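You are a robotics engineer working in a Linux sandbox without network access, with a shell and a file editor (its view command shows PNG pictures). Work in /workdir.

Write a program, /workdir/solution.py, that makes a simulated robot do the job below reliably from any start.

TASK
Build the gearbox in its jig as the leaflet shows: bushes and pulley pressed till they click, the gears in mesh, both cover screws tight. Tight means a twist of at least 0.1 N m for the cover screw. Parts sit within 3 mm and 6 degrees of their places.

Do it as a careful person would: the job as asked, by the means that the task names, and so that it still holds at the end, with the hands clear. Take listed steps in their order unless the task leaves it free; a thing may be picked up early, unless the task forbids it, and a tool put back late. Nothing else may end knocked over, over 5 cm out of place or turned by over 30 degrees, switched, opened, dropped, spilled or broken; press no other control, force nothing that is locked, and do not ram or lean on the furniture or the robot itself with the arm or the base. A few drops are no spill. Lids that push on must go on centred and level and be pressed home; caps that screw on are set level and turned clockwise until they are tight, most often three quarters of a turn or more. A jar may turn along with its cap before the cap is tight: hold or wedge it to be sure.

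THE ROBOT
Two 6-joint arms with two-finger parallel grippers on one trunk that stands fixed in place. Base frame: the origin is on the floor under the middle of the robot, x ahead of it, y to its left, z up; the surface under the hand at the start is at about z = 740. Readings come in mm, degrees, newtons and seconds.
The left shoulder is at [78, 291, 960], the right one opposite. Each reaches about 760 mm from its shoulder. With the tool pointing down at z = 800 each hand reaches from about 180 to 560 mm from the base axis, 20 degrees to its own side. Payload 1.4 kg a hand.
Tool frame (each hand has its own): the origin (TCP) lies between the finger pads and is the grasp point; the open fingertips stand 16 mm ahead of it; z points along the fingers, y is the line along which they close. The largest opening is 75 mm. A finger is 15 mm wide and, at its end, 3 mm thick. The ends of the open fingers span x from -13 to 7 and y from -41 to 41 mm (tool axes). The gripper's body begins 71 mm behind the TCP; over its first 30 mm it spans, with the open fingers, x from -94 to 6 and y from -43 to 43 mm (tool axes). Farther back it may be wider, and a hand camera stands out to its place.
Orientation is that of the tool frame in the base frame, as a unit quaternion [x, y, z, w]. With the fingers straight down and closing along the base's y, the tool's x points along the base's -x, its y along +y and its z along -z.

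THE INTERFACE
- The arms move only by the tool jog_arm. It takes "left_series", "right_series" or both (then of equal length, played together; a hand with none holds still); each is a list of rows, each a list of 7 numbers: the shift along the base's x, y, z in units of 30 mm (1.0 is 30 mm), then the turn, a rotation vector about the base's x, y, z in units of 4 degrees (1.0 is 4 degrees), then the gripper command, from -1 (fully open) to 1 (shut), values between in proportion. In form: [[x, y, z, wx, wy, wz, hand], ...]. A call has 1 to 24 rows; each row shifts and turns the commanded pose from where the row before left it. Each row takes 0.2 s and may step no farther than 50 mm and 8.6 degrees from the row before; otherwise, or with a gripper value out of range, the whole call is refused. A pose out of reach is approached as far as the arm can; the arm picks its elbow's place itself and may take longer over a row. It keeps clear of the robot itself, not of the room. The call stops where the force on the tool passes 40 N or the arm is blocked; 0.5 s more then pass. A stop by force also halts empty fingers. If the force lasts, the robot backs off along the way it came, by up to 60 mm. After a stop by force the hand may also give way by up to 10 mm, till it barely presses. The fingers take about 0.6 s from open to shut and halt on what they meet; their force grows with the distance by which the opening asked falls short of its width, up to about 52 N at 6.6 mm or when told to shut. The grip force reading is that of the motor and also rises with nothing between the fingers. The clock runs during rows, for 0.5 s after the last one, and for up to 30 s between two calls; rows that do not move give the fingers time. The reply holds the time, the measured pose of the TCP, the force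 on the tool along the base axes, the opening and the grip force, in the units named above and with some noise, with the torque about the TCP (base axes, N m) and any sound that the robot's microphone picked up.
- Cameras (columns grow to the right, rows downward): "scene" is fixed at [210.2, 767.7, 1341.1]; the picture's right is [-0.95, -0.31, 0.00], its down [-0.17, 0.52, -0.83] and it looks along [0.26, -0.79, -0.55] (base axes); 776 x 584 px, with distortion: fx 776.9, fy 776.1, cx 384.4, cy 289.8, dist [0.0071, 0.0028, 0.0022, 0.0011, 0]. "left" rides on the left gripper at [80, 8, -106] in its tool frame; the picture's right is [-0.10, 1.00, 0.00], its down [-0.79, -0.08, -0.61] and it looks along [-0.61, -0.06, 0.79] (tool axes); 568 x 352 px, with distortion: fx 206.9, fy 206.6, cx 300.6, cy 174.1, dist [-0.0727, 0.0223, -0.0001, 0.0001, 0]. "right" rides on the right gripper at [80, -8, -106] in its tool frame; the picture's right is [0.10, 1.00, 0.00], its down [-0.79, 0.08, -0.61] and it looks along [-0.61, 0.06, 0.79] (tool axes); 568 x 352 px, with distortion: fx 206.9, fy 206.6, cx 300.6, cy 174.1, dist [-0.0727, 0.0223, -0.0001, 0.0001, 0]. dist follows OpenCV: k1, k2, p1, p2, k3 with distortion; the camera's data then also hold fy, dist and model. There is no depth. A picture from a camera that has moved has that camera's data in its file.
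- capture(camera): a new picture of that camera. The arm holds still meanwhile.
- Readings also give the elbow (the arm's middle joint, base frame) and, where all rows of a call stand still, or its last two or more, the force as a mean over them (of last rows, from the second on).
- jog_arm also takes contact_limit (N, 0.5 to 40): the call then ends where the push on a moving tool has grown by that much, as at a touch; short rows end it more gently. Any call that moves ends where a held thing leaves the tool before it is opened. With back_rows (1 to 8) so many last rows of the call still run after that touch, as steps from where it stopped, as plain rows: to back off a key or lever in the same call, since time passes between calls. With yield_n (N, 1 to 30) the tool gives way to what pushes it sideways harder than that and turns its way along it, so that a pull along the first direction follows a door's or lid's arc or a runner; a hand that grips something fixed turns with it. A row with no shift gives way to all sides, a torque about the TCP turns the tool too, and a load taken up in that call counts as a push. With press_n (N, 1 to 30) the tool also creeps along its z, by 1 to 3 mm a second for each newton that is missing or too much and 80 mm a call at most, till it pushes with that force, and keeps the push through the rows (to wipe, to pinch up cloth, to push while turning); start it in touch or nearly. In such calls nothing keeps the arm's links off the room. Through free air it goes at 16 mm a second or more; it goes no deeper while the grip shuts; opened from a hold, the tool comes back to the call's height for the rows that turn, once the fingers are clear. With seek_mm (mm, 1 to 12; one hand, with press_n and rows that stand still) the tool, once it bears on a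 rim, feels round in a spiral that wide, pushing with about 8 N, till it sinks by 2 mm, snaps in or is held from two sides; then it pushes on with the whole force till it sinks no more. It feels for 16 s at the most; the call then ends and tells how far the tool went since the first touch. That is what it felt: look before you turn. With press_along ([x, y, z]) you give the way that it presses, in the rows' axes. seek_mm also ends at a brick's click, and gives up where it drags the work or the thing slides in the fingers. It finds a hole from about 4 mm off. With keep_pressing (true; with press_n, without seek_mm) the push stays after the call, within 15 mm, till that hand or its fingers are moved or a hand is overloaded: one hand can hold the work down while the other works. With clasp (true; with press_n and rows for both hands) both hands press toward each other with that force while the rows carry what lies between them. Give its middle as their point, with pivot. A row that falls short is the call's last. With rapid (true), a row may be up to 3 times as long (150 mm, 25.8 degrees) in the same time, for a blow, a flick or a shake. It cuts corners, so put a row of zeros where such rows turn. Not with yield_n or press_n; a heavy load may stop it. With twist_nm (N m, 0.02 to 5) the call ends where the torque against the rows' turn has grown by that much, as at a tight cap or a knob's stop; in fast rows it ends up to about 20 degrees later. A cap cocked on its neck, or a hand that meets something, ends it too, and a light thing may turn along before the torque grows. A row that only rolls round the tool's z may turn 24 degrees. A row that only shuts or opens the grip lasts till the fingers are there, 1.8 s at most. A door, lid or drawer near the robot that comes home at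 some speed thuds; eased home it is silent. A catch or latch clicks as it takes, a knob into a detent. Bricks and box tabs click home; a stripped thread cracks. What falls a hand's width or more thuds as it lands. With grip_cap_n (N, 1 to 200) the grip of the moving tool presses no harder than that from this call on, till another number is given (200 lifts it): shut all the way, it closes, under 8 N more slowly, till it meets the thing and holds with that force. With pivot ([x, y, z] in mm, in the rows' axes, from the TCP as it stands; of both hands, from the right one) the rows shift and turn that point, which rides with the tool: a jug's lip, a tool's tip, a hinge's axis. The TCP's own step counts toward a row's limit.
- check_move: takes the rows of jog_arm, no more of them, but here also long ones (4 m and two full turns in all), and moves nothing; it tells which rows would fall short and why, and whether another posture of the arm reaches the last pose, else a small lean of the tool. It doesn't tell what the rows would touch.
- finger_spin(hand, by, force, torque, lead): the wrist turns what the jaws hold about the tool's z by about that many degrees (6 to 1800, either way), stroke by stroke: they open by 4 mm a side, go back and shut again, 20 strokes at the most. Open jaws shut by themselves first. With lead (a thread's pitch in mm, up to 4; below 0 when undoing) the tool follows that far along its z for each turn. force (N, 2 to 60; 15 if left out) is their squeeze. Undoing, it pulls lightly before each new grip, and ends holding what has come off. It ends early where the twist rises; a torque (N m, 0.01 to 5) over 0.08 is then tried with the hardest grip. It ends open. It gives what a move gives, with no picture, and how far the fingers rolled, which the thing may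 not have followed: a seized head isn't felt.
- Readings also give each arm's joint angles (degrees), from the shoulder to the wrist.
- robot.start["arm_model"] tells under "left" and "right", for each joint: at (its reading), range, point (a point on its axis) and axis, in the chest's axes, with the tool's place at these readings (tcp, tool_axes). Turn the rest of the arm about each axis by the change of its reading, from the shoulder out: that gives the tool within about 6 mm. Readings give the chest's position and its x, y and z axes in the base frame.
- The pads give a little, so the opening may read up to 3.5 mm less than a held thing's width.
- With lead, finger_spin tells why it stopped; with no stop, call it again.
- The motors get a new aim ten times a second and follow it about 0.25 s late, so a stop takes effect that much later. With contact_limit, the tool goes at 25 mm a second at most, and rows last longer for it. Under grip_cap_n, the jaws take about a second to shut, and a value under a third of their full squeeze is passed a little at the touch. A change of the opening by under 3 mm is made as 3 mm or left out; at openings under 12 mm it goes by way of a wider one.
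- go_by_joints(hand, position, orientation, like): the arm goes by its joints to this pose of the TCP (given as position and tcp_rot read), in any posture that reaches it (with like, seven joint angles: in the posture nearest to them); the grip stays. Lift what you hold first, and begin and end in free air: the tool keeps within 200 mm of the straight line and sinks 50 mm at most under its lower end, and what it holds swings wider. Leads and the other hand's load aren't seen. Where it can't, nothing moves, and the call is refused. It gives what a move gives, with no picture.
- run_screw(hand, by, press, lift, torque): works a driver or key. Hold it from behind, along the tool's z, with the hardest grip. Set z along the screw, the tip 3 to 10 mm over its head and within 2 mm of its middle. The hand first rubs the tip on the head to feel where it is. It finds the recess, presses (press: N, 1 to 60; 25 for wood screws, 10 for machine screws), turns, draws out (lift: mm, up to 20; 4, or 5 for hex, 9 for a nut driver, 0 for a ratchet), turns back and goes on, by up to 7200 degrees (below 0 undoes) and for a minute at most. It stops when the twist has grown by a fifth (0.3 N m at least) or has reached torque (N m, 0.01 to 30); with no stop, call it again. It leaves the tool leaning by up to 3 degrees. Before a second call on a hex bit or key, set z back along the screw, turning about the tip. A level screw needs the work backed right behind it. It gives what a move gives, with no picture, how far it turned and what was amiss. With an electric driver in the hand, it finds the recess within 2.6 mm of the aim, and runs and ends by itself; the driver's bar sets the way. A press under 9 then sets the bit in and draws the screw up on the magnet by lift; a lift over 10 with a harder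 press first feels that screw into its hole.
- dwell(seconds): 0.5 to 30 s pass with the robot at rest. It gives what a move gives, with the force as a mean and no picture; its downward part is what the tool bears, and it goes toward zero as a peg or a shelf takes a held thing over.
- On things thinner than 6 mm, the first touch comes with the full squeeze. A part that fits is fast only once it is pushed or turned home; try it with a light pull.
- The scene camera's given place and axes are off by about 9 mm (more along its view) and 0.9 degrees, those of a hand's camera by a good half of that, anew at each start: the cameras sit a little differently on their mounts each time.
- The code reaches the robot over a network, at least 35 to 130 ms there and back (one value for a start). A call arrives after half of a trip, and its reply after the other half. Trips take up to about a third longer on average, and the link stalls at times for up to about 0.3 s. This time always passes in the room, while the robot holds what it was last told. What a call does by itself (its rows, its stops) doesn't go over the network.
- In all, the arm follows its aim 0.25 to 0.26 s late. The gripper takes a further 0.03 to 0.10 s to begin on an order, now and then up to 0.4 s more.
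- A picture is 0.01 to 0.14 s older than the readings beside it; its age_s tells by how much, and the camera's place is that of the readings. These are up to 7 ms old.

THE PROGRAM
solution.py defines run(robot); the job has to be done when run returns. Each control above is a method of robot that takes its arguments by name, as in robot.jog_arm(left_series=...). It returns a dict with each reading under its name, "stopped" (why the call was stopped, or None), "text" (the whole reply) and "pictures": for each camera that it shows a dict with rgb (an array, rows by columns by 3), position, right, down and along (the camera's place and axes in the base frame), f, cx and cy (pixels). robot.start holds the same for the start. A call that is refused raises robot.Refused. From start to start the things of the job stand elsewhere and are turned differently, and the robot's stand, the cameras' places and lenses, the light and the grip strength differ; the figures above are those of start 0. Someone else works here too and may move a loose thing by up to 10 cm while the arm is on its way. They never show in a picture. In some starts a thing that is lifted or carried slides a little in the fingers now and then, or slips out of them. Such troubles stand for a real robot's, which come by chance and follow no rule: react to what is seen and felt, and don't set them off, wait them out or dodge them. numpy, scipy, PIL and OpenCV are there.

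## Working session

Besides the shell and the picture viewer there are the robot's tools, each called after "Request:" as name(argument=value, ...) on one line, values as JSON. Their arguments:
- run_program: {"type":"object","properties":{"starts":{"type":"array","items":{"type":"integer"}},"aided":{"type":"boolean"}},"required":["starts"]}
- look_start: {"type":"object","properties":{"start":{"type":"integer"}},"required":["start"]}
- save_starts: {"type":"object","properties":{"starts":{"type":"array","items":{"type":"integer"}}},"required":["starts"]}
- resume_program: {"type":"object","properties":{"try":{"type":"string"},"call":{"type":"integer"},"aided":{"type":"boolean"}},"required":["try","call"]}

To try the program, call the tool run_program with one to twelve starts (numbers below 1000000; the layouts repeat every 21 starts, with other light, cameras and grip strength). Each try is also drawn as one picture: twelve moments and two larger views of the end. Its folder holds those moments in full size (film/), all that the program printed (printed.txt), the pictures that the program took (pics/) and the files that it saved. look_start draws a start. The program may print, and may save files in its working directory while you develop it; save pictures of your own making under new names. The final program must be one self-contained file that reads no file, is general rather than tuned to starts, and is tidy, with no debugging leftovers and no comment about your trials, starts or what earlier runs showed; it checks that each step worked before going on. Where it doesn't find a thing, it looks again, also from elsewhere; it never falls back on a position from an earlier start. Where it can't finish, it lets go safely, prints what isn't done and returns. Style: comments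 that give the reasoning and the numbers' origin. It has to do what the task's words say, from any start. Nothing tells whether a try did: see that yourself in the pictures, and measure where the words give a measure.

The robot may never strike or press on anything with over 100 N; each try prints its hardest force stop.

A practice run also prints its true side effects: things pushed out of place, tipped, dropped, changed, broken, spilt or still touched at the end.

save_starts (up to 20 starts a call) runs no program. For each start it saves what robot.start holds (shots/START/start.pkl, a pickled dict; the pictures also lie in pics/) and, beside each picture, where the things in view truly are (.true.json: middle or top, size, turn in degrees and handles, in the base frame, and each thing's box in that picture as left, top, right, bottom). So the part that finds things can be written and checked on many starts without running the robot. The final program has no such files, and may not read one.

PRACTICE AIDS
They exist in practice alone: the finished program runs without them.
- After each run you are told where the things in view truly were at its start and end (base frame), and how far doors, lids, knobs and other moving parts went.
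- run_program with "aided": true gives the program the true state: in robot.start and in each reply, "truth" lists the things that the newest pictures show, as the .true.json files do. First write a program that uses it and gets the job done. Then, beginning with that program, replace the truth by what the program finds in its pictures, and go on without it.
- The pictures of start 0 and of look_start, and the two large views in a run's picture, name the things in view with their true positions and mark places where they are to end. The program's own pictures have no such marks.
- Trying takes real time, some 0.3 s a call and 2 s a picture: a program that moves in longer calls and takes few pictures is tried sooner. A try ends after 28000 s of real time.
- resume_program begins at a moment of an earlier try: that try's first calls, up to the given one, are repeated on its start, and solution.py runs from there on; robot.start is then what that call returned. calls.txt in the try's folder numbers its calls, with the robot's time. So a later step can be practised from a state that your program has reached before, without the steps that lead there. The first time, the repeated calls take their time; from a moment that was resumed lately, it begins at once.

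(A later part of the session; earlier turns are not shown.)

```bash
cd /workdir; cat src/a_base.py src/f_world.py src/g_arm.py
```

```text
import functools
import itertools

import cv2
import numpy as np
from scipy.spatial import ConvexHull
from scipy.spatial.distance import cdist
from scipy.spatial.transform import Rotation

# Lengths are mm, angles degrees, forces N. A pose is a 4 x 4 matrix.
TABLE = 740.0                       # height of the bench top, from the robot's description
UP = np.array([0.0, 0.0, 1.0])
SIDES = ("left", "right")
OTHER = {"left": "right", "right": "left"}


class Failed(Exception):
    """A step did not work; the message says what was seen or felt."""


class Lost(Failed):
    """A part is not where it was thought to be."""

    def __init__(self, part, how):
        super().__init__(f"the {part.name} {how}")
        self.part = part


# ---------------------------------------------------------------- poses

def pose(at=(0, 0, 0), rot=None):
    T = np.eye(4)
    T[:3, 3] = at
    if rot is not None:
        T[:3, :3] = rot
    return T


def turn(vector):
    """Rotation matrix of a rotation vector in degrees."""
    return cv2.Rodrigues(np.radians(np.asarray(vector, float)))[0]


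def turn_of(R):
    """Rotation vector in degrees of a rotation matrix."""
    return Rotation.from_matrix(R[:3, :3]).as_rotvec(degrees=True)


def upright(x, y, z, yaw=0.0):
    return pose((x, y, z), turn((0, 0, yaw)))


def inverse(T):
    return pose(-T[:3, :3].T @ T[:3, 3], T[:3, :3].T)


def apply(T, points):
    return np.asarray(points, float) @ T[:3, :3].T + T[:3, 3]


def shifted(T, by):
    return pose(T[:3, 3] + by, T[:3, :3])


def nudged(T, step):
    """T after a shift step[:3] and a turn step[3:] about its own origin, both in base axes."""
    return pose(T[:3, 3] + step[:3], turn(step[3:]) @ T[:3, :3])


def step_between(A, B):
    """The step with which nudged() takes A to B."""
    return np.r_[B[:3, 3] - A[:3, 3], turn_of(B[:3, :3] @ A[:3, :3].T)]


def norm(v):
    return np.sqrt(np.sum(np.square(v), axis=-1))


def unit(v):
    return v / np.maximum(norm(v), 1e-9)[..., None]


def heading(v):
    return np.degrees(np.arctan2(v[1], v[0]))


def wrap(angle, period=360.0):
    return (angle + period / 2) % period - period / 2


def lean(T):
    """Angle between a pose's z axis and the vertical."""
    return np.degrees(np.arccos(np.clip(T[2, 2], -1, 1)))


def tool_axes(yaw, pitch):
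    """Fingers down and closing level. They point `pitch` degrees outward, away from the
    hand camera, in the compass direction `yaw`."""
    return turn((0, 0, yaw)) @ turn((0, 180 - pitch, 0))
from c_shapes import *
# ---------------------------------------------------------------- the kit, the bench and the hands

def sheet(x, y0, y1):
    """A leaflet on its stand, with its foot at x. It is 297 mm high and leans back by 27 degrees."""
    return Block([(x + dx, y, z) for y in (y0, y1) for dx, z in ((0, 0), (135, 265), (193, 0))], UNKNOWN)


def fixtures(jig):
    """The bench and what is screwed to it or belongs to the other kit, placed from the jig's middle."""
    plate = [box((-47.7, 47.7), (-94.8, 94.8), (0, 10), WHITE, 1.4)]
    for a in (-1, 1):
        plate.append(box((-18, 18), (a * 72.3, a * 84.5), (10, 17), BROWN, 0.2))
        for b in (-1, 1):
            plate.append(box((a * 29.8, a * 42), (b * 44, b * 66.1), (10, 17), BROWN, 0.2))
            plate.append(Round(10, 11.7, 3.3, BLACK, at=(a * 40, b * 87)))
    solids = {
        "bench": [box((-238, 500), (-900, 315), (-30, 0), GREEN)],
        "jig": plate,
        "rack": [box((-174.8, -5.2), (-216.8, -183.2), (0, 17.7), BROWN), box((-190, 10), (-210, -190), (0, 4), UNKNOWN)],
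        "holder": [box((43.1, 76.9), (-166.9, -133.1), (0, 31.8), BROWN), box((50, 70), (-181, -119), (0, 4), UNKNOWN)],
        "other kit": [box((-175, -45), (-330, -294), (0, 52), UNKNOWN), box((-175, -45), (-398, -362), (0, 46), UNKNOWN),
                      box((-164, -108), (-322, -302), (50, 130), UNKNOWN), box((-75, -53), (-348, -276), (50, 112), UNKNOWN),
                      box((-165, -55), (-390, -370), (40, 106), UNKNOWN), box((-2, 32), (-390, -327), (0, 11), UNKNOWN),
                      box((5, 25), (-368, -348), (0, 85), UNKNOWN), box((-200, 40), (-720, -405), (0, 44), UNKNOWN),
                      sheet(105, -750, -315)],
        "leaflet": [sheet(95, -300, 270)],          # all the room that it may take, till it has been seen
    }
    return {name: Thing(name, parts, upright(*jig, TABLE)) for name, parts in solids.items()}


def case_solids():
    ends = [box((s * 58, s * 72), (-29.5, 29.5), (0, 26), BLACK, 2.7) for s in (-1, 1)]
    sides = [box((-72, 72), (s * 25.5, s * 29.5), (0, 26), BLACK, 2.7) for s in (-1, 1)]
    return ends + sides + [box((-60, 60), (-26, 26), (0, 8), BLACK)]


SHAPES = {
    "case": case_solids,
    "cover": lambda: [box((-72, 72), (-29.5, 29.5), (0, 23), GLASS, 2.7)],
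    "bush": lambda: [Round(0, 5.5, 5.9, BRASS), Round(5.5, 14, 7.05, BRASS, bevel=0.3)],
    "stepped shaft": lambda: [Round(0, 48, 4, STEEL), Round(48, 60, 3, STEEL)],
    "short shaft": lambda: [Round(0, 46, 4, STEEL)],
    "black shaft": lambda: [Round(0, 66, 4, BLACK)],
    "cream gear": lambda: [Round(0, 7.8, 23.55, CREAM), Round(7.8, 26, 10.2, CREAM)],
    "pinion": lambda: [Round(0, 8.3, 10.3, BRASS), Round(8.3, 26, 6.7, BRASS)],
    "spacer": lambda: [Round(0, 9, 7, RED, bevel=0.3)],
    "blue gear": lambda: [Round(0, 7, 23.55, BLUE), Round(7, 17, 8.1, BLUE)],
    "screw": lambda: [Round(0, 30, 2.4, STEEL), Round(30, 33.3, 4.8, STEEL, bevel=0.8)],
    "pulley": lambda: [Round(0, 2.5, 16, RED), Round(2.5, 7, 15, RED, 12), Round(7, 11.5, 12, RED, 15), Round(11.5, 14, 16, RED)],
    "driver": lambda: [Round(0, 5, 0.8, STEEL, 2.9), Round(5, 47.5, 2.9, STEEL), Round(47.5, 52, 8, RED, 11.7), Round(52, 62, 11.7, RED, 10.7),
                       Round(62, 72, 10.7, RED, 14), Round(72, 98, 14, RED), Round(98, 107.5, 14, RED, 10)],
}

# What stands in the rack and the holder: its place from the jig's middle, and the depth of its hole.
RACK = {"stepped shaft": ((-160, -200, 4), 13.7), "short shaft": ((-125, -200, 4), 13.7), "black shaft": ((-90, -200, 4), 13.7),
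        "driver": ((60, -150, 4), 27.8)}

# Masses in kg from volume and material; the other parts are too light to matter.
MASSES = {"case": 0.14, "cover": 0.11, "driver": 0.04, "pinion": 0.03, "black shaft": 0.025, "stepped shaft": 0.02, "short shaft": 0.02}

# Cross-sections of a finger in the tool frame, measured in pictures from the other hand: z, the x of
# its front and back edges, and how far the inner and the outer face lie from the pad at these edges.
FINGER = ((16, 4.4, -5.3, 0.15, 2.5, 0.15, 1.7), (13.5, 7.2, -8.3, -0.1, 2.3, -0.1, 1.9), (-11, 7.2, -32.5, 0.5, 6.3, 1.3, 3.8),
          (-34, 7.5, -55, 2.5, 14.6, 3.2, 6.2), (-58, 8, -80, 3, 23, 4, 18))


def camera_mount(side):
    """The hand camera's nominal pose in the tool frame, from the robot's description."""
    mirror = 1 if side == "left" else -1
    along = unit(np.array([-0.609, -0.061 * mirror, 0.791]))
    right = unit(np.cross(along, UP))
    return pose((80, 8 * mirror, -106), np.array([right, np.cross(along, right), along]).T)


def finger_solids(opening, material=UNKNOWN):
    solids = []
    for sign in (-1, 1):
        rings = [[(x, sign * (opening / 2 + y), z) for x, y in zip((front, front, back, back), faces)]
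                 for z, front, back, *faces in FINGER]
        solids += [Block(a + b, material) for a, b in zip(rings, rings[1:])]
    return solids


@functools.cache
def hand_solids(side, opening, whole=True):
    mount = camera_mount(side)
    camera = apply(mount, list(itertools.product((-14, 14), (-14, 14), (-28, -0.5))))
    in_view = finger_solids(opening) + [
        box((-94, 8), (-45, 45), (-101, -66), UNKNOWN),
        box((-84, 9), (-opening / 2 - 26, opening / 2 + 26), (-74, -56), UNKNOWN)]
    behind = [Round(-195, -101, 33, UNKNOWN, at=(-44, 0)), Block(camera, UNKNOWN),
              box((-12, 80), (mount[1, 3] - 8, mount[1, 3] + 8), (-150, -118), UNKNOWN)]
    return in_view + behind if whole else in_view


def surface_points(solids, spacing):
    """Points over the solids' faces and on all their corners; spacing(middle of a solid) says how close."""
    points = []
    for solid in solids:
        step, some = spacing(solid.middle), []
        for a, b, c in solid.corners[ConvexHull(solid.corners).simplices]:
            n = int(np.ceil(max(norm(a - b), norm(b - c), norm(a - c)) / step))
            i, j = np.triu_indices(n + 1)
            some.append(a + np.outer(i, b - a) / n + np.outer(n - j, c - a) / n)
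        some = np.vstack([solid.corners, *some])
        first = np.unique(np.rint(some / (0.8 * step)), axis=0, return_index=True)[1]
        points += [some[first], solid.corners[:8 if len(solid.corners) <= 16 else 0]]
    return np.vstack(points)


@functools.cache
def hand_skin(side, opening):
    """Points on a hand, each with the extra room that it needs: none at the fingertips, whose place is known best."""
    points = surface_points(hand_solids(side, opening), lambda middle: 4 if middle[2] > -20 else 8 if middle[2] > -55 else 14)
    return points, np.interp(points[:, 2], (-70, -10), (5, 0))


def gap_to(points, thing, beyond=60.0):
    """For each point, its distance to the thing's nearest solid (a little less near edges),
    or `beyond` where it is farther than that."""
    gap = np.zeros(len(points)) + beyond
    local = apply(inverse(thing.T), points)
    close = np.flatnonzero(np.maximum(thing.low - local, local - thing.high).max(1) < beyond)
    if len(close):
        local = local[close]
        gap[close] = np.min([gap[close]] + [(local @ s.planes[:, :3].T + s.planes[:, 3]).max(1) for s in thing.solids], axis=0)
    return gap


def lying(x, y, yaw):
    """A screw's pose on the bench, its tip at x, y. It rests on tip and head, so it rises by 5 degrees."""
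    return pose((x, y, TABLE + 2.2), turn((0, 0, yaw)) @ turn((0, 85, 0)))


class Part(Thing):
    """A loose part of the kit."""

    def __init__(self, name, T):
        super().__init__(name, SHAPES[name](), T)
        self.skin = surface_points(self.solids, lambda middle: 6 if self.reach > 20 else 4)
        self.oblong = name in ("case", "cover", "screw")
        self.lift = RACK[name][1] + 13 if name in RACK else 20      # how far it must rise to be free
        self.attempts = []                                          # the arm and the tool's pose of each grasp that led nowhere

    @property
    def centre(self):
        return apply(self.T, self.middle)
from b_kin import *
from f_world import *
# ---------------------------------------------------------------- the arms

def weight_torque(points, axes, weights):
    """Torque in N m on each joint from weights, each given as (joints that carry it, where, kg)."""
    torque = np.zeros(6)
    for carried_by, at, mass in weights:
        arm = at - points[:carried_by]
        torque[:carried_by] += 9.81e-3 * mass * (arm[:, 0] * axes[:carried_by, 1] - arm[:, 1] * axes[:carried_by, 0])
    return torque


class Calibration:
    """What lies between one arm's readings and its true pose, learnt from its camera's pictures.

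    The rows are: joint offsets, sag per N m of weight, play in the gears, a nudge of the arm's base
    and a nudge of the camera on its mount. Sag, play and the base's tilt are what this make of arm
    measures on average; the spreads are how much one arm differs from the next. All is measured
    from the jig, so the base's nudge also takes up the error of the jig's first sighting."""

    USUAL = np.array([[0, 0.6, 0, 0, 0, 0], [0, 0.04, 0.04, 0.4, 0.85, 0], [0.11, 0.02, 0, 0, 0.06, 0.02],
                      [0, 0, 0, 0, -1.05, 0], [0, 0, 0, 0, 0, 0]])
    SPREAD = np.array([[0.8, 0.8, 0.9, 3, 2.2, 2.8], [1e-3, 0.02, 0.04, 0.1, 0.3, 1e-3], [0.03, 0.01, 0.02, 0.02, 0.03, 0.02],
                       [20, 18, 5, 0.3, 0.45, 0.5], [4, 4, 5.5, 0.45, 0.45, 0.45]])
    # What stays unexplained from picture to picture, and between a finger's outline and its model.
    SCATTER = np.diag([0.45, 0.45, 0.3, 0.06, 0.06, 0.09]) ** 2
    FINGER_SCATTER = np.diag([0.3, 0.3, 0.3, 0.3, 0.3, 0.3]) ** 2

    def __init__(self, side):
        self.side, self.values = side, self.USUAL.copy()
        self.covariance = np.diag(self.SPREAD.ravel() ** 2)
        self.sightings, self.finger_sightings = [], []
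        self.load = np.zeros(3), 0.0                # its middle in the tool frame, and its mass

    @property
    def base(self):
        return pose(BASES[self.side] + self.values[3, :3], turn(self.values[3, 3:])) @ pose(-BASES[self.side])

    @property
    def mount(self):
        return nudged(camera_mount(self.side), self.values[4])

    def bends(self, joints, play):
        """The three causes of a joint's error, each per unit of its value."""
        T, points, axes = forward(self.side, joints)
        # Rough masses of upper arm, forearm, wrist and gripper, and what the gripper carries.
        weights = [(2, (points[1] + points[2]) / 2, 1.5), (3, (points[2] + points[3]) / 2, 1.0),
                   (4, (points[3] + points[4]) / 2, 0.4), (6, apply(T, (-36, 0, -106)), 1.0),
                   (6, apply(T, self.load[0]), self.load[1])]
        return np.array([np.ones(6), weight_torque(points, axes, weights), -play])

    def tool(self, joints, play):
        return self.base @ forward(self.side, joints + np.sum(self.values[:3] * self.bends(joints, play), 0))[0]

    def joints_for(self, T):
        """The joint readings at which the tool truly has the pose T, and their degrees to spare."""
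        joints, spare = joints_for(self.side, inverse(self.base) @ T)
        joints = joints - np.sum(self.values[:3] * self.bends(joints, np.zeros(6)), 0)
        return joints, min(spare + 1.5, spare_at(joints))

    def camera(self, joints, play, bends=None):
        """The camera's true pose and its change with each of the thirty values."""
        bends = self.bends(joints, play) if bends is None else bends
        T, points, axes = forward(self.side, joints + np.sum(self.values[:3] * bends, 0))
        base = self.base
        T, points, axes = base @ T, apply(base, points), axes @ base[:3, :3].T
        camera = T @ self.mount
        by_joint = np.c_[np.radians(np.cross(axes, camera[:3, 3] - points)), axes].T
        by_base = np.eye(6)
        by_base[:3, 3:] = np.radians(np.cross(np.eye(3), camera[:3, 3] - points[0])).T
        return camera, np.hstack([by_joint * b for b in bends] + [by_base, np.kron(np.eye(2), T[:3, :3])])

    def expect(self, joints, play):
        """Where the camera should be, with the covariance of that."""
        camera, slopes = self.camera(joints, play)
        return camera, slopes @ self.covariance @ slopes.T + self.SCATTER

    def saw_bench(self, joints, play, T, stiffness, pull):
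        soften = np.linalg.inv(np.eye(6) + stiffness @ self.SCATTER)
        self.sightings.append((joints, self.bends(joints, play), T, soften @ stiffness, soften @ pull))
        # The first pictures are the most varied, the last ones are nearest to the work in hand.
        self.sightings = self.sightings[:24] + self.sightings[24:][-50:]
        self.solve()

    def saw_fingers(self, T, stiffness, pull):
        soften = np.linalg.inv(np.eye(6) + stiffness @ self.FINGER_SCATTER)
        self.finger_sightings.append((T, soften @ stiffness, soften @ pull))
        self.solve()

    def solve(self):
        for _ in range(3 if len(self.sightings) < 12 else 1):
            normal = np.diag(self.SPREAD.ravel() ** -2.0)
            wish = normal @ (self.USUAL - self.values).ravel()
            terms = [(*self.camera(joints, None, bends), *rest) for joints, bends, *rest in self.sightings]
            terms += [(self.mount, np.eye(30)[24:], *seen) for seen in self.finger_sightings]
            for expected, slopes, T, stiffness, pull in terms:
                miss = step_between(expected, T)
                weight = 1.0 if len(self.sightings) < 8 else 1 / np.sqrt(1 + miss @ stiffness @ miss / 20)
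                normal = normal + weight * slopes.T @ stiffness @ slopes
                wish = wish + weight * slopes.T @ (stiffness @ miss + pull)
            self.covariance = np.linalg.inv(normal)
            self.values = self.values + (self.covariance @ wish).reshape(5, 6)


class Arm:
    """One arm: its readings, its true pose, and moves given as true poses."""

    # Degrees by which friction holds each joint behind its command, measured in free air.
    DRAG = np.array([0.13, 0.4, 0.25, 0.3, 0.28, 0.22])
    # N m for each degree that a joint is held off its command, measured by pressing on the bench.
    STIFFNESS = np.radians([80.0, 80, 80, 10, 10, 10])

    def __init__(self, robot, side):
        self.robot, self.side = robot, side
        self.calibration = Calibration(side)
        self.joints, self.play, self.droop = None, np.zeros(6), np.zeros(6)
        self.held, self.held_at, self.taken_at = None, None, None
        self.heard, self.adrift = [], False
        self.note(robot.start)
        self.command, self.grip = self.read.copy(), 1 - min(self.opening, 75) / 37.5

    def note(self, reply):
        self.reply = reply
        reading = lambda name: reply[f"{self.side}_{name}"]
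        self.read = pose(reading("position"), Rotation.from_quat(reading("tcp_rot")).as_matrix())
        self.opening, self.force = reading("opening"), np.array(reply.get(f"{self.side}_mean force", reading("force")))
        self.torque = np.array(reading("ft_torque"))
        self.heard += [line[6:].strip() for line in reply.get("text", "").splitlines() if line.startswith("heard:")]
        joints = joints_for(self.side, self.read)[0]
        if self.joints is not None:
            self.play = np.clip(self.play + (joints - self.joints) / 0.15, -1, 1)
        self.joints = joints
        self.place(self.calibration.tool(self.joints, self.play))

    def carry(self, part, held_at=None):
        self.held, self.held_at, self.taken_at = part, held_at, held_at
        self.calibration.load = (apply(held_at, part.middle), MASSES.get(part.name, 0.0)) if part else (np.zeros(3), 0.0)

    def has_slid(self, down):
        self.carry(self.held, inverse(self.T) @ shifted(self.T @ self.held_at, -down * UP))
        self.place(self.T)

    def loss(self):
        part = self.held
        self.carry(None)
        return Lost(part, "slipped out of the fingers")

    def place(self, T):
        self.T = T
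        if self.held:
            self.held.T = self.T @ self.held_at

    @property
    def at(self):
        return self.T[:3, 3]

    def jog(self, commands, opening=None, rest=0, **options):
        """Send commanded poses, one row each unless it is too long. Gives the last reply."""
        if opening is not None:
            self.grip = 1 - np.clip(opening, 0, 75) / 37.5
        steps, last = [], self.command
        for T in commands:
            step = step_between(last, T)
            count = int(np.ceil(max(norm(step[:3]) / 45, norm(step[3:]) / 8, 1)))
            steps, last = steps + [step / count] * count, T
        steps += [np.zeros(6)] * rest
        for first in range(0, len(steps), 24):
            batch = steps[first:first + 24]
            rows = [[*map(float, step / [30, 30, 30, 4, 4, 4]), float(self.grip)] for step in batch]
            reply = self.robot.jog_arm(**{f"{self.side}_series": rows}, **options)
            self.note(reply)
            for step in batch:
                self.command = nudged(self.command, step)
            if reply["stopped"] or "out of reach" in reply["text"]:
                self.command, self.adrift = self.read.copy(), True
                if self.held and "left the tool" in reply["text"]:
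                    raise self.loss()
                break
        return reply

    def bias(self, joints):
        """How far the command has to lie from the joints for them to stay where they are."""
        T, points, axes = forward(self.side, joints)
        middle, mass = self.calibration.load
        return self.droop - weight_torque(points, axes, [(6, apply(T, middle), mass)]) / self.STIFFNESS

    def bend(self, joints, force, at=(0, 0, 12)):
        """How far the soft joints' command has to lie from them for the tool's point `at` to bear down with a force.
        A plain overshoot would push some 30 degrees aslant."""
        T, points, axes = forward(self.side, joints)
        return np.sum(np.cross(apply(T, at) - points, -force * UP) * axes, axis=1) / 1000 / self.STIFFNESS

    def follow(self, path, learn=0.0, bearing=0.0, **options):
        """Run along a row of joint angles, each command led by the joints' drag and droop. A tool that is
        `bearing` down with some force keeps doing so.

        In free air, the share `learn` of the miss at the end is put down to droop. After a stop,
        though, the robot has changed its command, and the whole miss tells by how much."""
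        commands, last = [], self.joints
        lead = joints_for(self.side, self.command)[0] - last - self.bias(last) - self.bend(last, bearing)
        for joints in path:
            lead = np.clip(lead + 2 * (joints - last), -self.DRAG, self.DRAG)
            commands.append(forward(self.side, joints + lead + self.bias(joints) + self.bend(joints, bearing))[0])
            last = joints
        reply = self.jog(commands, **options)
        if learn and not reply["stopped"]:
            if self.adrift or np.abs(last - self.joints).max() > 2.5:
                self.command, self.adrift = forward(self.side, self.joints + lead + self.bias(self.joints))[0], False
            else:
                self.droop = np.clip(self.droop + learn * (last - self.joints), -1.5, 1.5)
        return reply

    def line(self, T, speed=60.0, **options):
        """Go straight to the true pose T at about `speed` mm a second, slower at both ends."""
        step = step_between(self.T, T)
        rows = max(norm(step[:3]), 3 * norm(step[3:]), 0.1) / (0.2 * speed)
        offset = self.joints - self.calibration.joints_for(self.T)[0]
        shares = eased(rows) if speed > 15 else np.linspace(0, 1, int(np.ceil(rows)) + 1)[1:]
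        return self.follow([self.calibration.joints_for(nudged(self.T, step * share))[0] + offset * (1 - share)
                            for share in shares], **options)

    def settle(self, T, within=0.6, upward=1.0, tries=4):
        """Creep to T in free air till the miss is `within` mm sideways and `upward` mm in height."""
        for _ in range(tries):
            miss = step_between(self.T, T)
            if norm(miss[:2]) < within and abs(miss[2]) < upward and norm(miss[3:]) < 0.8:
                return
            self.line(T, 10 if norm(miss[:3]) < 6 else 40, learn=0.4)

    def push(self, force, at=(0, 0, 12), rows=3, and_back=False):
        """Bear down with the tool's point `at` on what is under it."""
        start, bend = joints_for(self.side, self.command)[0], self.bend(self.joints, force, at)
        shares = np.linspace(0, 1, rows + 1)
        shares = np.r_[shares[1:], 1, shares[-2::-1] if and_back else []]
        return self.jog([forward(self.side, start + bend * share)[0] for share in shares])

    def set_opening(self, opening, **options):
        return self.jog([], opening, rest=3, **options)


def eased(rows):
    """Shares of a way that would take `rows` rows at full speed, starting and ending gently."""
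    speeds = np.r_[0.4, 0.8, np.ones(max(0, int(np.ceil(rows - 2.4)))), 0.7, 0.35, 0.15]
    return np.cumsum(speeds) / speeds.sum()
```

```bash
cd /workdir; cat src/h_cell.py src/i_survey.py
```

```text
from e_vision import *
from g_arm import *
# ---------------------------------------------------------------- the workplace: looking and travelling

ROOMY = 12.0            # mm: at full speed the arm strays up to 8 mm from its way
TIGHT = 6.0             # mm: it comes to rest within 4 mm of its aim
# Straight ways out of a tight place: up, up aslant, and nearly level.
ESCAPES = np.vstack([UP] + [unit(circle(np.radians(np.arange(0, 360, 30))) + rise * UP) for rise in (1, 0.2)])


class Space:
    """The room among some things for an arm whose hand has this opening and carries some points (in the tool frame)."""

    def __init__(self, arm, opening, things, carried=np.zeros((0, 3))):
        self.arm, self.things = arm, things
        points, extra = hand_skin(arm.side, round(opening))
        # The forearm counts as seven balls of 48 mm radius.
        self.points, self.extra = np.vstack([points, carried]), np.r_[extra, np.zeros(len(carried)), np.full(7, 48.0)]
        self.middles = np.array([apply(thing.T, thing.middle) for thing in things])

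    def room(self, T):
        """The least distance to any of the things with the tool at T, counted up to 30 mm."""
        joints = forward(self.arm.side, joints_for(self.arm.side, T)[0])[1]
        points = np.vstack([apply(T, self.points), np.linspace(joints[2], joints[3], 6), joints[4:5]])
        least = 30.0
        for thing, apart in zip(self.things, cdist(self.middles, points) - self.extra):
            near = apart < thing.reach + least
            if near.any():
                least = min(least, (gap_to(points[near], thing, self.extra[near] + least) - self.extra[near]).min())
        return least

    def way_out(self, T):
        """The nearest roomy pose that lies straight away from T past no tighter place, or None."""
        here, ways = self.room(T), list(ESCAPES)
        if here > ROOMY:
            return T
        for length in range(8, 150, 8):
            rooms = [self.room(end) if self.arm.calibration.joints_for(end)[1] > 1 else -np.inf
                     for end in (shifted(T, length * way) for way in ways)]
            if max(rooms, default=0) > ROOMY:
                return shifted(T, length * ways[np.argmax(rooms)])
            ways = [way for way, room in zip(ways, rooms) if room > min(here - 0.5, 4)]
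        return None

    def route(self, T):
        """Joint angles along a clear way from where the arm is to T, or None. The joints move in step,
        and in the middle of the way the shoulder lifts and the elbow folds as far as is needed."""
        start, goal = self.arm.joints, self.arm.calibration.joints_for(T)[0]
        tool = lambda joints: self.arm.calibration.tool(joints, self.arm.play)
        ends = [max(self.room(tool(joints)), 3) - 1.5 for joints in (start, goal)]
        share = np.linspace(0, 1, 41)
        for lift, fold, steep in ((0, 0, 1), (4, 0, 2), (8, 2, 2), (14, 5, 2), (14, 5, 5), (22, 10, 3), (22, 10, 7),
                                  (22, 30, 5), (32, 20, 4), (32, 20, 9), (32, 0, 9), (45, 40, 9)):
            arch = np.minimum(1, steep * np.sin(np.pi * share))[:, None] * [0, -lift, fold, 0, 0, 0]
            onward = np.clip(0.5 + (share - 0.5) * (1 + 0.05 * (steep - 1)), 0, 1)
            path = start + onward[:, None] * (goal - start) + arch
            poses = [tool(joints) for joints in path]
            steps = np.array([step_between(a, b) for a, b in zip(poses, poses[1:])])
            gone = np.r_[0, np.cumsum(np.maximum(norm(steps[:, :3]), 4.5 * norm(steps[:, 3:])) + 1e-6)]
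            along = lambda mm: np.array([np.interp(mm, gone, column) for column in path.T]).T
            checks = np.arange(8, gone[-1], 12)
            # Near both ends the arm is slow and needs less room.
            needs = np.minimum(ROOMY, np.minimum(ends[0] + checks / 5, ends[1] + (gone[-1] - checks) / 5))
            if all(spare_at(joints) > 0 and self.room(tool(joints)) > need for joints, need in zip(along(checks), needs)):
                return along(eased(gone[-1] / 32) * gone[-1])
        return None


class Cell:
    """Both arms and all that is known to stand on the bench."""

    def __init__(self, robot):
        self.robot = robot
        self.arms = {side: Arm(robot, side) for side in SIDES}
        self.fixtures, self.parts = {}, []
        self.landmarks = []                 # things whose pose is sure enough to place a camera by
        self.keep_off = []                  # room that may hold things not yet found

    def tell(self, *words):
        pass

    @property
    def things(self):
        return [*self.fixtures.values(), *self.parts]

    @property
    def jig(self):
        return self.fixtures["jig"].at

    def obstacles(self, *but):
        return [thing for thing in self.things + self.keep_off if thing not in but]

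    def scene(self, view):
        """All that a hand camera's new view may show, with its own hand where it belongs in the picture."""
        arm = self.arms[view.side]
        tool = view.T @ inverse(arm.calibration.mount)
        if arm.held:
            arm.held.T = tool @ arm.held_at
        view.hands = [Thing("hand", hand_solids(arm.side, arm.opening, False), tool), self.body(self.arms[OTHER[view.side]])]
        return self.things + view.hands

    def picture(self, camera):
        return View(self.robot.capture(camera=camera)["pictures"][camera], camera)

    def look(self, arm):
        """Take a picture, find the camera's true pose from it and improve the arm's calibration."""
        view = self.picture(arm.side)
        prior, spread = arm.calibration.expect(arm.joints, arm.play)
        view.joints, view.play, view.matched = arm.joints, arm.play, 0
        doubt = np.sqrt(np.diag(spread))
        doubt = doubt[3:].max() + doubt[:3].max() / 4                   # degrees, for things 230 mm away
        # Where the landmarks are not close to where they should be, they are sought more widely.
        for wide in (True,) if doubt > 1.2 else (False, True):
            view.T = prior.copy()
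            if not arm.calibration.sightings:
                seen_at = Chart(self.jig[:2] - 220, self.jig[:2] + 220).plate(view)
                view.T = shifted(view.T, np.r_[self.jig[:2] - seen_at, 0])
            elif wide:
                swing_view(view, self.landmarks, self.scene(view), np.clip(2.2 * doubt, 2.8, 9))
            stiffness, pull, matched, expected = fit_view(view, self.landmarks, lambda: self.scene(view), prior,
                                                          spread + 8 * wide * Calibration.SCATTER, 12 if wide else 4)
            if matched >= max(80 if wide else 25, 0.62 * expected):
                view.matched = matched
                arm.calibration.saw_bench(arm.joints, arm.play, view.T, stiffness, pull)
                break
            view.T = prior
            if expected < 80:
                break
        self.tell("look", arm.side, view.matched, expected, step_between(prior, view.T), wide, matched)
        arm.place(view.T @ inverse(arm.calibration.mount))
        self.scene(view)
        return view

    def sight_fingers(self, arm, view):
        """Find where the camera sits on the hand, from the empty fingers' outline in a view, if that is clear."""
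        calibration, kept = arm.calibration, view.T
        fingers = [Thing("fingers", finger_solids(75 if arm.opening > 73 else arm.opening, BLACK), pose())]
        prior, spread = calibration.mount, calibration.covariance[24:, 24:] + calibration.FINGER_SCATTER
        view.T = prior.copy()
        if not calibration.finger_sightings:
            swing_view(view, fingers, fingers, 7)
        stiffness, pull, matched, expected = fit_view(view, fingers, lambda: fingers, prior, spread, 7, nearest=-26)
        if matched > 0.6 * expected:
            calibration.saw_fingers(view.T, stiffness, pull)
        view.T = kept
        self.tell("fingers", matched, expected)
        return matched > 0.6 * expected

    def body(self, arm):
        """An arm's hand and forearm as a thing to keep clear of."""
        T, points, _ = forward(arm.side, arm.joints)
        links = apply(inverse(T), np.vstack([np.linspace(points[2], points[3], 4), points[4:5]]))
        return Thing("arm", hand_solids(arm.side, arm.opening) + [box(*[(c - 45, c + 45) for c in p], UNKNOWN) for p in links], arm.T)

    def space(self, arm, opening=None):
        """The room for an arm as things stand, with what it holds."""
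        things = self.obstacles(arm.held) + [self.body(self.arms[OTHER[arm.side]])]
        if arm.held:
            return Space(arm, arm.opening, things, apply(arm.held_at, arm.held.skin))
        return Space(arm, arm.opening if opening is None else opening, things)

    def back_out(self, arm, opening=None):
        """Go slowly and straight to where there is room, also for the hand with a new opening."""
        for space in (self.space(arm), self.space(arm, opening)):
            end = space.way_out(arm.T)
            if end is not None and end is not arm.T:
                self.tell("back out", step_between(arm.T, end))
                arm.line(end, 30, learn=0.3)

    def hurry(self, arm, path, opening=None):
        if path is None:
            raise Failed(f"there is no clear way for the {arm.side} arm")
        reply = arm.follow(path, learn=0.15, opening=opening)
        if reply["stopped"]:
            raise Failed(f"the {arm.side} arm was stopped on its way: {reply['stopped']}")

    def travel(self, arm, T, opening=None):
        """Go to T: fast where there is room, and slowly out of and into a tight place."""
        space, entry = self.space(arm, opening), T
        roomy = min(self.space(arm).room(arm.T), space.room(arm.T), space.room(T)) > TIGHT
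        path = space.route(T) if roomy else None
        if path is None:
            self.back_out(arm, opening)
            entry = space.way_out(T)
            if entry is not None:
                path = space.route(entry)
                if path is None and self.park(arm):
                    path = space.route(entry)
        self.hurry(arm, path, opening)
        if entry is not T:
            self.tell("entry", step_between(T, entry))
            self.look(arm)
            arm.settle(entry, 2, 2, 1)
            arm.line(T, 25, learn=0.3)

    def viewpoints(self, arm, target, distance, elevation, bearing=None):
        """Tool poses from which the camera sees `target` clear of the fingers, best first: from about
        this distance, this many degrees above the level and, if given, looking in this direction."""
        mount, radial = arm.calibration.mount, heading(target - BASES[arm.side])
        axes = np.array([tool_axes(radial + yaw, pitch) for yaw in range(-120, 121, 20) for pitch in range(-42, 51, 7)])
        poses, costs = [], []
        for (u, v), far in itertools.product(((0, -0.3), (0, -0.5), (-0.45, -0.35), (0.45, -0.35)), (1, 1.25, 1.6)):
            rays = axes @ mount[:3, :3] @ unit(np.array([u, v, 1]))
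            T = np.tile(np.eye(4), (len(axes), 1, 1))
            T[:, :3, :3], T[:, :3, 3] = axes, target - far * distance * rays - axes @ mount[:3, 3]
            joints, spare = joints_for(arm.side, inverse(arm.calibration.base) @ T)
            cost = (np.abs(np.degrees(np.arcsin(-rays[:, 2])) - elevation) / 12 + 4 * (far - 1) + abs(u) + abs(v)
                    + np.abs(joints - arm.joints).max(1) / 70)
            if bearing is not None:
                cost += np.abs(wrap(heading(rays.T) - bearing)) / 20
            poses.append(T)
            costs.append(np.where((spare > 6) & (T[:, 2, 3] > TABLE + 35), cost, np.inf))
        poses, costs = np.vstack(poses), np.concatenate(costs)
        space = self.space(arm, 75)
        for number in np.argsort(costs)[:min(250, np.isfinite(costs).sum())]:
            T = poses[number]
            eye = apply(T, mount[:3, 3])
            blocked = cast(eye, unit(target - eye)[None], self.things)[0][0] < norm(target - eye) - 30
            if not blocked and space.room(T) > 16 and space.route(T) is not None:
                yield T

    def peer(self, target, distance=150, elevation=60, bearing=None, arm=None):
        """Go and look at a point, with this arm or else the nearer one. None if there is no view of it."""
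        nearer = sorted(self.arms.values(), key=lambda arm: norm(target - BASES[arm.side]))
        for arm in [arm] if arm else nearer:
            self.make_room(arm)
            self.back_out(arm, 75)
            for T in self.viewpoints(arm, target, distance, elevation, bearing):
                self.travel(arm, T, None if arm.held else 75)
                return self.look(arm)
        return None

    def park(self, arm):
        """Out to the arm's own side, above everything on the bench. Tells whether it had to go."""
        joints = np.array([15.0 if arm.side == "left" else -15.0, 0, 95, 72, 0, 0])
        if np.abs(arm.joints - joints).max() < 8:
            return False
        self.back_out(arm)
        self.hurry(arm, self.space(arm).route(arm.calibration.tool(joints, arm.play)))
        return True

    def make_room(self, arm):
        self.park(self.arms[OTHER[arm.side]])
from h_cell import *
# ---------------------------------------------------------------- finding the jig and the parts

# The loose parts in the order in which they are sought, the plainest first: how many there are, their
# materials, the height at which they show best, and their least width and their area at that height.
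KIT = {"case": (1, [BLACK], 13, 30, 8500), "cover": (1, [GLASS], 11, 30, 8500), "blue gear": (1, [BLUE], 4, 22, 1740),
       "cream gear": (1, [CREAM], 4, 22, 1740), "pulley": (1, [RED], 7, 15, 800), "spacer": (1, [RED], 4.5, 4, 150),
       "pinion": (1, [BRASS], 5, 9, 330), "bush": (3, [BRASS], 7, 4, 160), "screw": (2, [STEEL, WHITE], 3.5, 3, 180)}
OUR_SIDE = np.array([(-233, -312), (175, 311)])     # from the jig: just inside the bench's edges, the leaflet and the other kit
MATCH = 0.45                                        # a part's outline matches by 0.6 to 0.9 where it lies, and under 0.3 elsewhere


class Survey(Cell):
    """Finds the jig, calibrates the arms on it, and finds the parts."""

    def glimpses(self):
        """Pictures that may show the jig, each with the doubt of its camera's pose."""
        scene_doubt, hand_doubt = spread_of(shift=(12, 12, 12), turns=(1, 1, 1)), spread_of(shift=(25, 25, 10), turns=(3, 3, 3))
        yield View(self.robot.start["pictures"]["scene"]), scene_doubt
        for side, y in (("left", 110), ("right", -110)):
            self.make_room(self.arms[side])
            self.travel(self.arms[side], pose((380, y, 1030), tool_axes(0, 25)))
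            yield self.picture(side), hand_doubt
            yield self.picture("scene"), scene_doubt

    def find_jig(self):
        for view, spread in self.glimpses():
            found = fixtures(Chart((300, -400), (800, 400)).plate(view))
            landmarks = [found[name] for name in ("jig", "rack", "holder")]
            swing_view(view, landmarks, list(found.values()), 1.4)
            matched, expected = fit_view(view, landmarks, lambda: list(found.values()), view.given, spread, 7)[2:]
            self.tell("jig", found["jig"].at, matched, expected)
            if matched > max(150, 0.5 * expected):
                self.fixtures, self.landmarks = found, landmarks
                self.parts = [Part(name, pose(self.jig + at)) for name, (at, _) in RACK.items()]
                self.keep_off = [Thing("parts", [box(*OUR_SIDE.T, (0, 27), UNKNOWN)], pose(self.jig))]
                return
        raise Failed("the jig is not to be seen")

    def calibrate(self, arm):
        """Look at the jig in unlike postures till the arm's errors are known. Gives the views."""
        self.make_room(arm)
        outward, views, fingers = 1 if arm.side == "left" else -1, [], 0
        # Each: how far to the arm's side of the jig to aim, from how far, the hand's pitch and its yaw from the arm's plane.
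        postures = ((0, 320, 10, 0), (40, 250, -10, 0), (60, 220, 25, -50), (0, 200, 25, 50), (20, 190, 0, -100),
                    (0, 180, 40, 0), (-40, 190, -20, 40), (0, 170, 10, 0))
        for number, (aside, distance, pitch, yaw) in enumerate(postures * 2):
            if len(views) >= 7 and number >= len(postures) and fingers >= 2:
                return views
            target, space = self.jig + (-20, aside * outward, 10), self.space(arm, 75)
            for farther, flatter in itertools.product((0, 30, 60), range(0, 41, 8)):
                R = tool_axes(heading(target - BASES[arm.side]) + yaw * outward, pitch + flatter)
                T = pose(target - R @ (camera_mount(arm.side)[:3, 3] + (distance + farther) * unit(np.array([-0.25, 0, 1]))), R)
                opening = (75, 0)[number % 2]
                if arm.calibration.joints_for(T)[1] > 3 and space.room(T) > (25, 25, 18, 13)[min(len(views), 3)] \
                        and space.route(T) is not None:
                    self.travel(arm, T, opening)
                    view = self.look(arm)
                    views += [view] * (view.matched > 0)
                    fingers += self.sight_fingers(arm, view)
                    break
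        if len(views) < 5 or not fingers:
            raise Failed(f"the {arm.side} camera does not make out the jig and its own fingers")
        return views

    def fit_outline(self, part, sightings, doubt=0.0, known=None, sag=0.0):
        """Match a part on the bench to its outline in some views, searching `doubt` mm around first.
        It is expected at the pose `known`, and the cameras' height may be off by `sag` mm.
        Gives the share of the outline that matches."""
        if doubt:
            seek_thing(part, sightings, disc(doubt), np.arange(-3, 4) * 50 / part.reach if part.oblong else (0,))
        spread = spread_of(shift=(1.4, 1.4, sag), turns=(sag / 4, sag / 4, 3 * part.oblong), lever=part.at - part.centre)
        return fit_thing(part, sightings, spread, known)

    def find_leaflet(self, views):
        """The leaflet stands close behind the parts, so the hands have to know where."""
        standing = self.landmarks + self.parts
        chart = Chart(self.jig[:2] + (70, -310), self.jig[:2] + (230, 300))
        x, y, yaw = chart.foot_of_sheet({view: view.open_to(standing + view.hands) for view in views}, 420)
        self.tell("leaflet", x - self.jig[0], y - self.jig[1], yaw)
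        self.fixtures["leaflet"] = Thing("leaflet", [sheet(-1, -215, 215)], upright(x, y, TABLE, yaw))

    def trials(self, name, patch):
        """The poses in which a part could make this patch on a chart."""
        middle = patch.mean(0)
        yaw = heading(np.linalg.eigh(np.cov(patch.T))[1][:, 1])
        if name == "screw":
            return [lying(*(middle - 19 * circle(np.radians(way))[:2]), way) for way in (yaw, yaw + 180)]
        return [upright(*middle, TABLE, yaw)]

    def search(self, name, chart, masks):
        """The places on a chart where the views show a part of this kind, the best match first."""
        materials, height, thinnest, area = KIT[name][1:]
        found = []
        patches = [patch for patch in chart.patches(chart.shares(masks, height, materials), thinnest)
                   if 0.35 < len(patch) * chart.STEP ** 2 / area < 3]
        for patch in patches[:12]:
            middle = np.r_[patch.mean(0), TABLE + height]
            pixels = {view: view.project(middle)[0] for view in masks}
            views = [view for view, pixel in pixels.items() if view.shows(pixel, 8) and masks[view][int(pixel[1]), int(pixel[0])]]
            views = sorted(views, key=lambda view: norm(view.eye - middle) / view.focal[0])[:3]
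            parts = [Part(name, T) for T in self.trials(name, patch)]
            shares = [self.fit_outline(part, [(view, self.things + view.hands + [part]) for view in views], 9 if part.reach > 40 else 4)
                      for part in parts]
            self.tell("candidate", name, middle, round(len(patch) * chart.STEP ** 2 / area, 2), len(views), np.array(shares))
            found.append((max(shares), parts[np.argmax(shares)]))
        return [part for share, part in sorted(found, key=lambda pair: -pair[0]) if share > MATCH]

    def find_in(self, views, wanted, low, high):
        """Add the parts named in `wanted` that the views show between two corners. Gives the names still wanted."""
        standing = [thing for name, thing in self.fixtures.items() if name != "bench"]
        masks = {view: view.open_to(standing + view.hands) for view in views}
        chart, wanted = Chart(low, high), list(wanted)
        for part, view in itertools.product(self.parts, views):
            view.cover_up(masks[view], part)
        for name in [name for name in KIT if name in wanted]:
            for part in self.search(name, chart, masks):
                if name in wanted and all(gap_to(part.centre[None], other)[0] > 2 for other in self.parts):
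                    wanted.remove(name)
                    self.parts.append(part)
                    for view in views:
                        view.cover_up(masks[view], part)
        return wanted

    def sweep(self, distance, aside):
        """Views that together cover our side of the bench, each turned `aside` from the arm's plane."""
        views = []
        for side, spots in (("left", ((-150, 60), (-150, 220), (50, 220), (100, 60))),
                            ("right", ((-150, -90), (-110, -250), (70, -230), (100, -70)))):
            for spot in spots:
                target = self.jig + (*spot, 0)
                views.append(self.peer(target, distance, 65, heading(target - BASES[side]) + aside, self.arms[side]))
        return [view for view in views if view]

    def find_parts(self, wanted, views=None):
        """Look over the bench, again and from elsewhere if need be, till all the wanted parts are found."""
        for distance, aside in ((230, 0), (180, 45), (180, -45), (160, 0)):
            wanted, views = self.find_in(views or self.sweep(distance, aside), wanted, *(self.jig[:2] + OUR_SIDE)), None
            if not wanted:
                return
        raise Failed("not to be found: " + ", ".join(wanted))

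    def survey(self):
        self.find_jig()
        views = self.calibrate(self.arms["right"]) + self.calibrate(self.arms["left"])
        for view in views:
            view.T = self.arms[view.side].calibration.expect(view.joints, view.play)[0]
        views += self.sweep(230, 0)
        self.find_leaflet(views)
        self.find_parts([name for name, (count, *_) in KIT.items() for _ in range(count)], views)
        self.keep_off = []
```

```bash
cd /workdir; cat src/j_plan.py
```

```text
from i_survey import *
# ---------------------------------------------------------------- choosing grasps

# For each part: the width where it is held, and how far above its foot the fingers end, as a rule and at most.
HOLDS = {"case": (59.0, 11.0, 14), "cover": (59.0, 6.0, 14), "bush": (14.1, 7.3, 10), "stepped shaft": (8.0, 32.0, 38),
         "short shaft": (8.0, 30.0, 36), "black shaft": (8.0, 34.0, 50), "cream gear": (20.5, 12.0, 19),
         "pinion": (13.5, 12.0, 20), "spacer": (14.0, 2.0, 5), "blue gear": (16.2, 9.0, 12.5), "pulley": (32.0, 1.5, 9),
         "screw": (9.6, 1.2, 2.5), "driver": (28.0, 70.0, 76)}
PITCHES = range(-50, 61, 5)


def tool_over(point, yaw, pitch):
    """The tool's pose at which the fingers reach down to `point`, the pads' ends right above it."""
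    R = tool_axes(yaw, pitch)
    # A fingertip's two corners are rounded by 3 mm about these points.
    lowest = min(R[2] @ corner for corner in ((4, 0, 13), (-3.8, 0, 13))) - 3
    middle = R @ (np.interp(pitch, (-45, -15, 0, 15, 45), (-8, -2.5, 0, 1.5, 2.5)), 0, 12)
    return pose(np.asarray(point) - [middle[0], middle[1], lowest], R)


class Grip:
    """A way to hold a part: the tool's pose in the part's frame, the width between the pads, the gap
    beside each pad as the hand comes down, and a cost for what makes it less sure than the best.
    Where the hand comes down at another pose, `askew`, the part swivels into line as the fingers shut."""

    def __init__(self, T, width, cost, slack=5.0, askew=None):
        self.T, self.width, self.cost, self.slack = T, width, cost, slack
        self.approach = T if askew is None else askew


@functools.cache
def grips(name, makeshift=False):
    """The ways to hold a part. Makeshift ones only serve to fetch it out of a tight or far place."""
    # The finger's edges slope evenly, and the camera sees best, at a pitch of about 15 degrees.
    slant = lambda pitch: ((pitch - 15) / 35) ** 2
    if name in ("case", "cover"):
        across = [Grip(tool_over((x, 0, height), 0, pitch), 59.0, slant(pitch) / 2 + (x / 30) ** 2 + extra)
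                  for pitch in PITCHES for x in range(-60, 61, 15)
                  for height, extra in ((HOLDS[name][1], 0), (14, 1))[:2 if pitch > 45 else 1]]
        by_end_wall = [Grip(tool_over((65 * end, 0, 11), 90, pitch), 14.0, 2 + slant(pitch)) for pitch in PITCHES for end in (-1, 1)]
        return across + by_end_wall if name == "case" else across
    variants = [(0, 0, 5)] + makeshift * [(0, 0, 2.5), (-4, 0, 2.5), (4, 0, 2.5), (0, 1, 2.5), (-4, 1, 2.5), (4, 1, 2.5)]
    width, height, highest = HOLDS[name]
    found = []
    for pitch, (aside, high, slack) in itertools.product(PITCHES, variants):
        cost = slant(pitch) + abs(aside) / 2 + 2 * high + (5 - slack) / 2
        if name == "screw":
            # Standing a screw up adds 85 degrees to the pitch, so it is best taken at -30. One that lies
            # badly can be fetched by its two ends, or by its shank, which needs room to swivel.
            cost = (cost if makeshift else ((pitch + 30) / 12) ** 2) / 2
            over = lambda along, above, yaw: inverse(lying(0, 0, 0)) @ tool_over((along, 0, TABLE + above), yaw, pitch)
            found += [Grip(over(31.5 + aside / 2, (height, highest)[high], yaw), width, cost, slack) for yaw in (0, 180)]
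            if makeshift and not aside and not high:
                found += [Grip(over(16.7, 0.8, yaw), 33.4, cost + 2, slack) for yaw in (90, 270)]
            if makeshift and slack == 5:
                found += [Grip(over(13, 0.8, yaw), 4.8, cost + 2 + abs(skew) / 30, 3.5 + 20 * abs(np.sin(np.radians(skew))),
                               over(13, 0.8, yaw + skew)) for yaw in (0, 180) for skew in (-58, -44, -30, -15, 0, 15, 30, 44, 58)]
        elif pitch >= -25:
            found.append(Grip(tool_over((aside, 0, (height, highest)[high]), 0, pitch), width, cost, slack))
    return found


def likenesses(name, T):
    """The poses in which a part at T looks the same and can be held in the same way."""
    step = 180 if name in ("case", "cover") else 360 if lean(T) > 45 else 10
    return np.array([T @ upright(0, 0, 0, yaw) for yaw in range(0, 360, step)])


class Stop:
    """A pose at which a hand takes or leaves a part, coming straight down by `rise` mm."""

    def __init__(self, planner, arm, part_T, grip, taking, rise, least):
        self.part, self.things, self.arm, self.part_T, self.grip = planner.part, planner.things, arm, part_T, grip
        self.T, self.taking, self.rise, self.least = part_T @ (grip.approach if taking else grip.T), taking, rise, least
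        self.opening = min(75, grip.width + 2 * (grip.slack if taking else 3))

    def room(self):
        space = Space(self.arm, self.opening, self.things)
        # The fingertips come close to whatever the part stands on, so the lowest pose counts less.
        room = space.room(self.T)
        room = room + 8 if room > 0 else -1
        for height in (5, *np.arange(15, self.rise + 6, 12)) if room > 0 else ():
            room = min(room, space.room(shifted(self.T, height * UP)))
        return room

    def hidden(self):
        """Whether something stands between the hand's camera and the part."""
        eye, middle = apply(self.T, self.arm.calibration.mount[:3, 3]) + 7 * UP, apply(self.part_T, self.part.middle)
        return cast(eye, unit(middle - eye)[None], self.things)[0][0] < norm(middle - eye)

    def has_way_out(self):
        space = Space(self.arm, self.opening, self.things, apply(inverse(self.grip.T), self.part.skin))
        return space.way_out(shifted(self.T, self.rise * UP)) is not None

    @property
    def cost(self):
        return np.inf if self.room < 1.0 else self.least + 6 / self.room + 1.5 * (self.taking and self.hidden)


def strain(arm, T, rise):
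    """How awkward tool poses are for the arm: a nearly stretched arm is unsteady, and a wrist far
    round leaves no room to correct."""
    both = np.array([T, T])
    both[1, :, 2, 3] += rise
    joints, spare = joints_for(arm.side, inverse(arm.calibration.base) @ both)
    joints = joints - arm.calibration.values[0]
    spare = np.minimum(spare + 1.5, np.minimum(joints - LOWEST, HIGHEST - joints).min(-1)).min(0)
    return np.where(spare < 2, np.inf, 12 / np.maximum(spare, 2) + (joints[0, :, 4] / 70) ** 2 + (joints[0, :, 5] / 130) ** 2)


def cheapest(candidates):
    """The best of some stops, without working out the room of those that can't win."""
    best, lowest = None, np.inf
    for stop in candidates:
        if stop.least + 0.8 >= lowest:
            break
        if stop.cost < lowest and stop.has_way_out:
            best, lowest = stop, stop.cost
    return best


class Planner:
    """Works out how to bring one part to its place: in one go, or by way of a rest on the bench,
    where it is taken again with another grip or by the other hand."""

    def __init__(self, cell, part, things=None):
        self.cell, self.part, self.known = cell, part, {}
        self.things = [thing for thing in things or cell.things if thing is not part]

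    def stops(self, arm, grip, T, rise=None):
        """The reachable stops, the least awkward first, for leaving the part at T from `rise` mm above,
        or else for taking it there."""
        key = arm.side, id(grip), T.tobytes(), rise
            poses, taking = likenesses(self.part.name, T), rise is None
            rise = self.part.lift if taking else rise
            tools = poses @ (grip.approach if taking else grip.T)
            least = strain(arm, tools, rise)
            for other, tried in self.part.attempts if taking else ():
                least += 3 * (other is arm) * (np.abs(tools - tried)[:, :3, :3].max((1, 2)) < 0.25)
            self.known[key] = [Stop(self, arm, poses[n], grip, taking, rise, least[n]) for n in np.argsort(least) if least[n] < np.inf]

    def ways_to_take(self, T, makeshift=True):
        """The stops at which the part can be taken at T, one for each arm and grip, roughly the best first."""
        choices = [self.stops(arm, grip, T) for arm in self.cell.arms.values() for grip in grips(self.part.name, makeshift)]
        return filter(None, map(cheapest, sorted(filter(None, choices), key=lambda stops: stops[0].grip.cost + stops[0].least)))

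    def can_take(self):
        return any(self.ways_to_take(self.part.T))

    def leg(self, start, goal, rise, limit=np.inf, ways=None):
        """The best way to take the part at `start` and leave it at `goal`: its cost and the two stops.
        `ways` may list the pairs of an arm and a grip to choose from."""
        pairs = []
        for arm, grip in itertools.product(self.cell.arms.values(), grips(self.part.name)) if ways is None else ways:
            picks = self.stops(arm, grip, start)
            places = picks and self.stops(arm, grip, goal, rise)
            if places:
                pairs.append((grip.cost + picks[0].least + places[0].least, grip, picks, places))
        best = limit, None, None
        for least, grip, picks, places in sorted(pairs, key=lambda pair: pair[0]):
            if least + 1.5 >= best[0]:
                break
            place = cheapest(places)
            pick = place and cheapest(picks)
            if pick and grip.cost + pick.cost + place.cost < best[0]:
                best = grip.cost + pick.cost + place.cost, pick, place
        return best

    def rests(self):
        """Free places on the bench for the part, those with most room and nearest to an arm first."""
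        name, jig = self.part.name, self.cell.jig
        spots = jig + np.array(list(itertools.product(range(-205, 60, 15), range(-165, 290, 15), [0])))
        others = [thing for thing in self.things if thing.name != "bench"]
        room = np.min([gap_to(spots + 5 * UP, thing, 90) for thing in others], axis=0)
        out = np.min([norm((spots - base)[:, :2]) for base in BASES.values()], axis=0)
        rank, chosen = np.maximum(np.abs(out - 390), 40) / 4 - np.minimum(room, 70), []
        for n in np.argsort(rank):
            if room[n] > min(self.part.reach, 30) + 12 and all(norm(spots[n] - other) > 50 for other in chosen):
                chosen.append(spots[n])
        for spot in chosen[:14]:
            for yaw in range(0, 360, 30) if name == "screw" else range(0, 180, 15) if name in ("case", "cover") else [0]:
                T = lying(*(spot - 20 * circle(np.radians(yaw)))[:2], yaw) if name == "screw" else upright(*spot, yaw)
                skin = apply(T, self.part.skin)
                if (skin[:, :2] > jig[:2] - [225, 900]).all() and skin[:, 1].max() < jig[1] + 300 \
                        and min(gap_to(skin, thing).min() for thing in others) > 10:
                    yield T

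    def to_rest(self, goal, rise, limit=np.inf, later=None):
        """The two stops of a carry to a rest from which `goal` is reached at a cost under `limit`.
        `later` is the planner for the bench as it will be by then."""
        best, ways = (None, None), [(stop.arm, stop.grip) for stop in itertools.islice(self.ways_to_take(self.part.T), 60)]
        for rest in self.rests() if ways else ():
            onward = (later or self).leg(rest, goal, rise, limit - 2)
            if onward[1]:
                cost, pick, place = self.leg(self.part.T, rest, 15, limit - onward[0], ways)
                if pick:
                    limit, best = cost + onward[0], (pick, place)
        return best

    def first_leg(self, goal, rise):
        """The two stops of the first carry toward `goal`, if there is one, and whether that ends at the goal."""
        cost, pick, place = self.leg(self.part.T, goal, rise)
        # A rest on the way costs time and one more grasp, and a shaft won't stand on the bench.
        if cost > 10 and self.part.name not in RACK:
            detour = self.to_rest(goal, rise, cost - 6)
            if detour[0]:
                return *detour, False
        return pick, place, True

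    def raking(self, driver, hook):
        """How to drag the part, with the driver's tip set down at the point `hook`, to where it is easily taken:
        the stops at which the driver is taken and set down, and the way of the drag."""
        others, ends = [thing for thing in self.things if thing.name not in ("bench", "driver")], []
        skin = apply(self.part.T, self.part.skin)
        for way in circle(np.radians(np.arange(0, 360, 15))):
            for length in range(10, 141, 10):
                if min(gap_to(skin + length * way, thing).min() for thing in others) < 3 + length / 25:
                    break
                pick = length % 20 == 0 and next(self.ways_to_take(shifted(self.part.T, length * way), False), None)
                if pick:
                    ends.append((pick.cost + 20 / pick.room + length / 40, length * way))
        tool = Planner(self.cell, driver, self.things)
        for _, drag in sorted(ends, key=lambda end: end[0]):
            for pick in tool.ways_to_take(driver.T, False):
                for place in tool.stops(pick.arm, pick.grip, pose(hook), self.part.high[2] + 10)[:8]:
                    end = Stop(tool, pick.arm, shifted(place.part_T, drag), pick.grip, False, place.rise, 0)
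                    if strain(pick.arm, end.T[None], end.rise)[0] < np.inf and min(place.room, end.room) > 12:
                        return pick, place, drag
        raise Failed(f"no hand can take the {self.part.name}")
```

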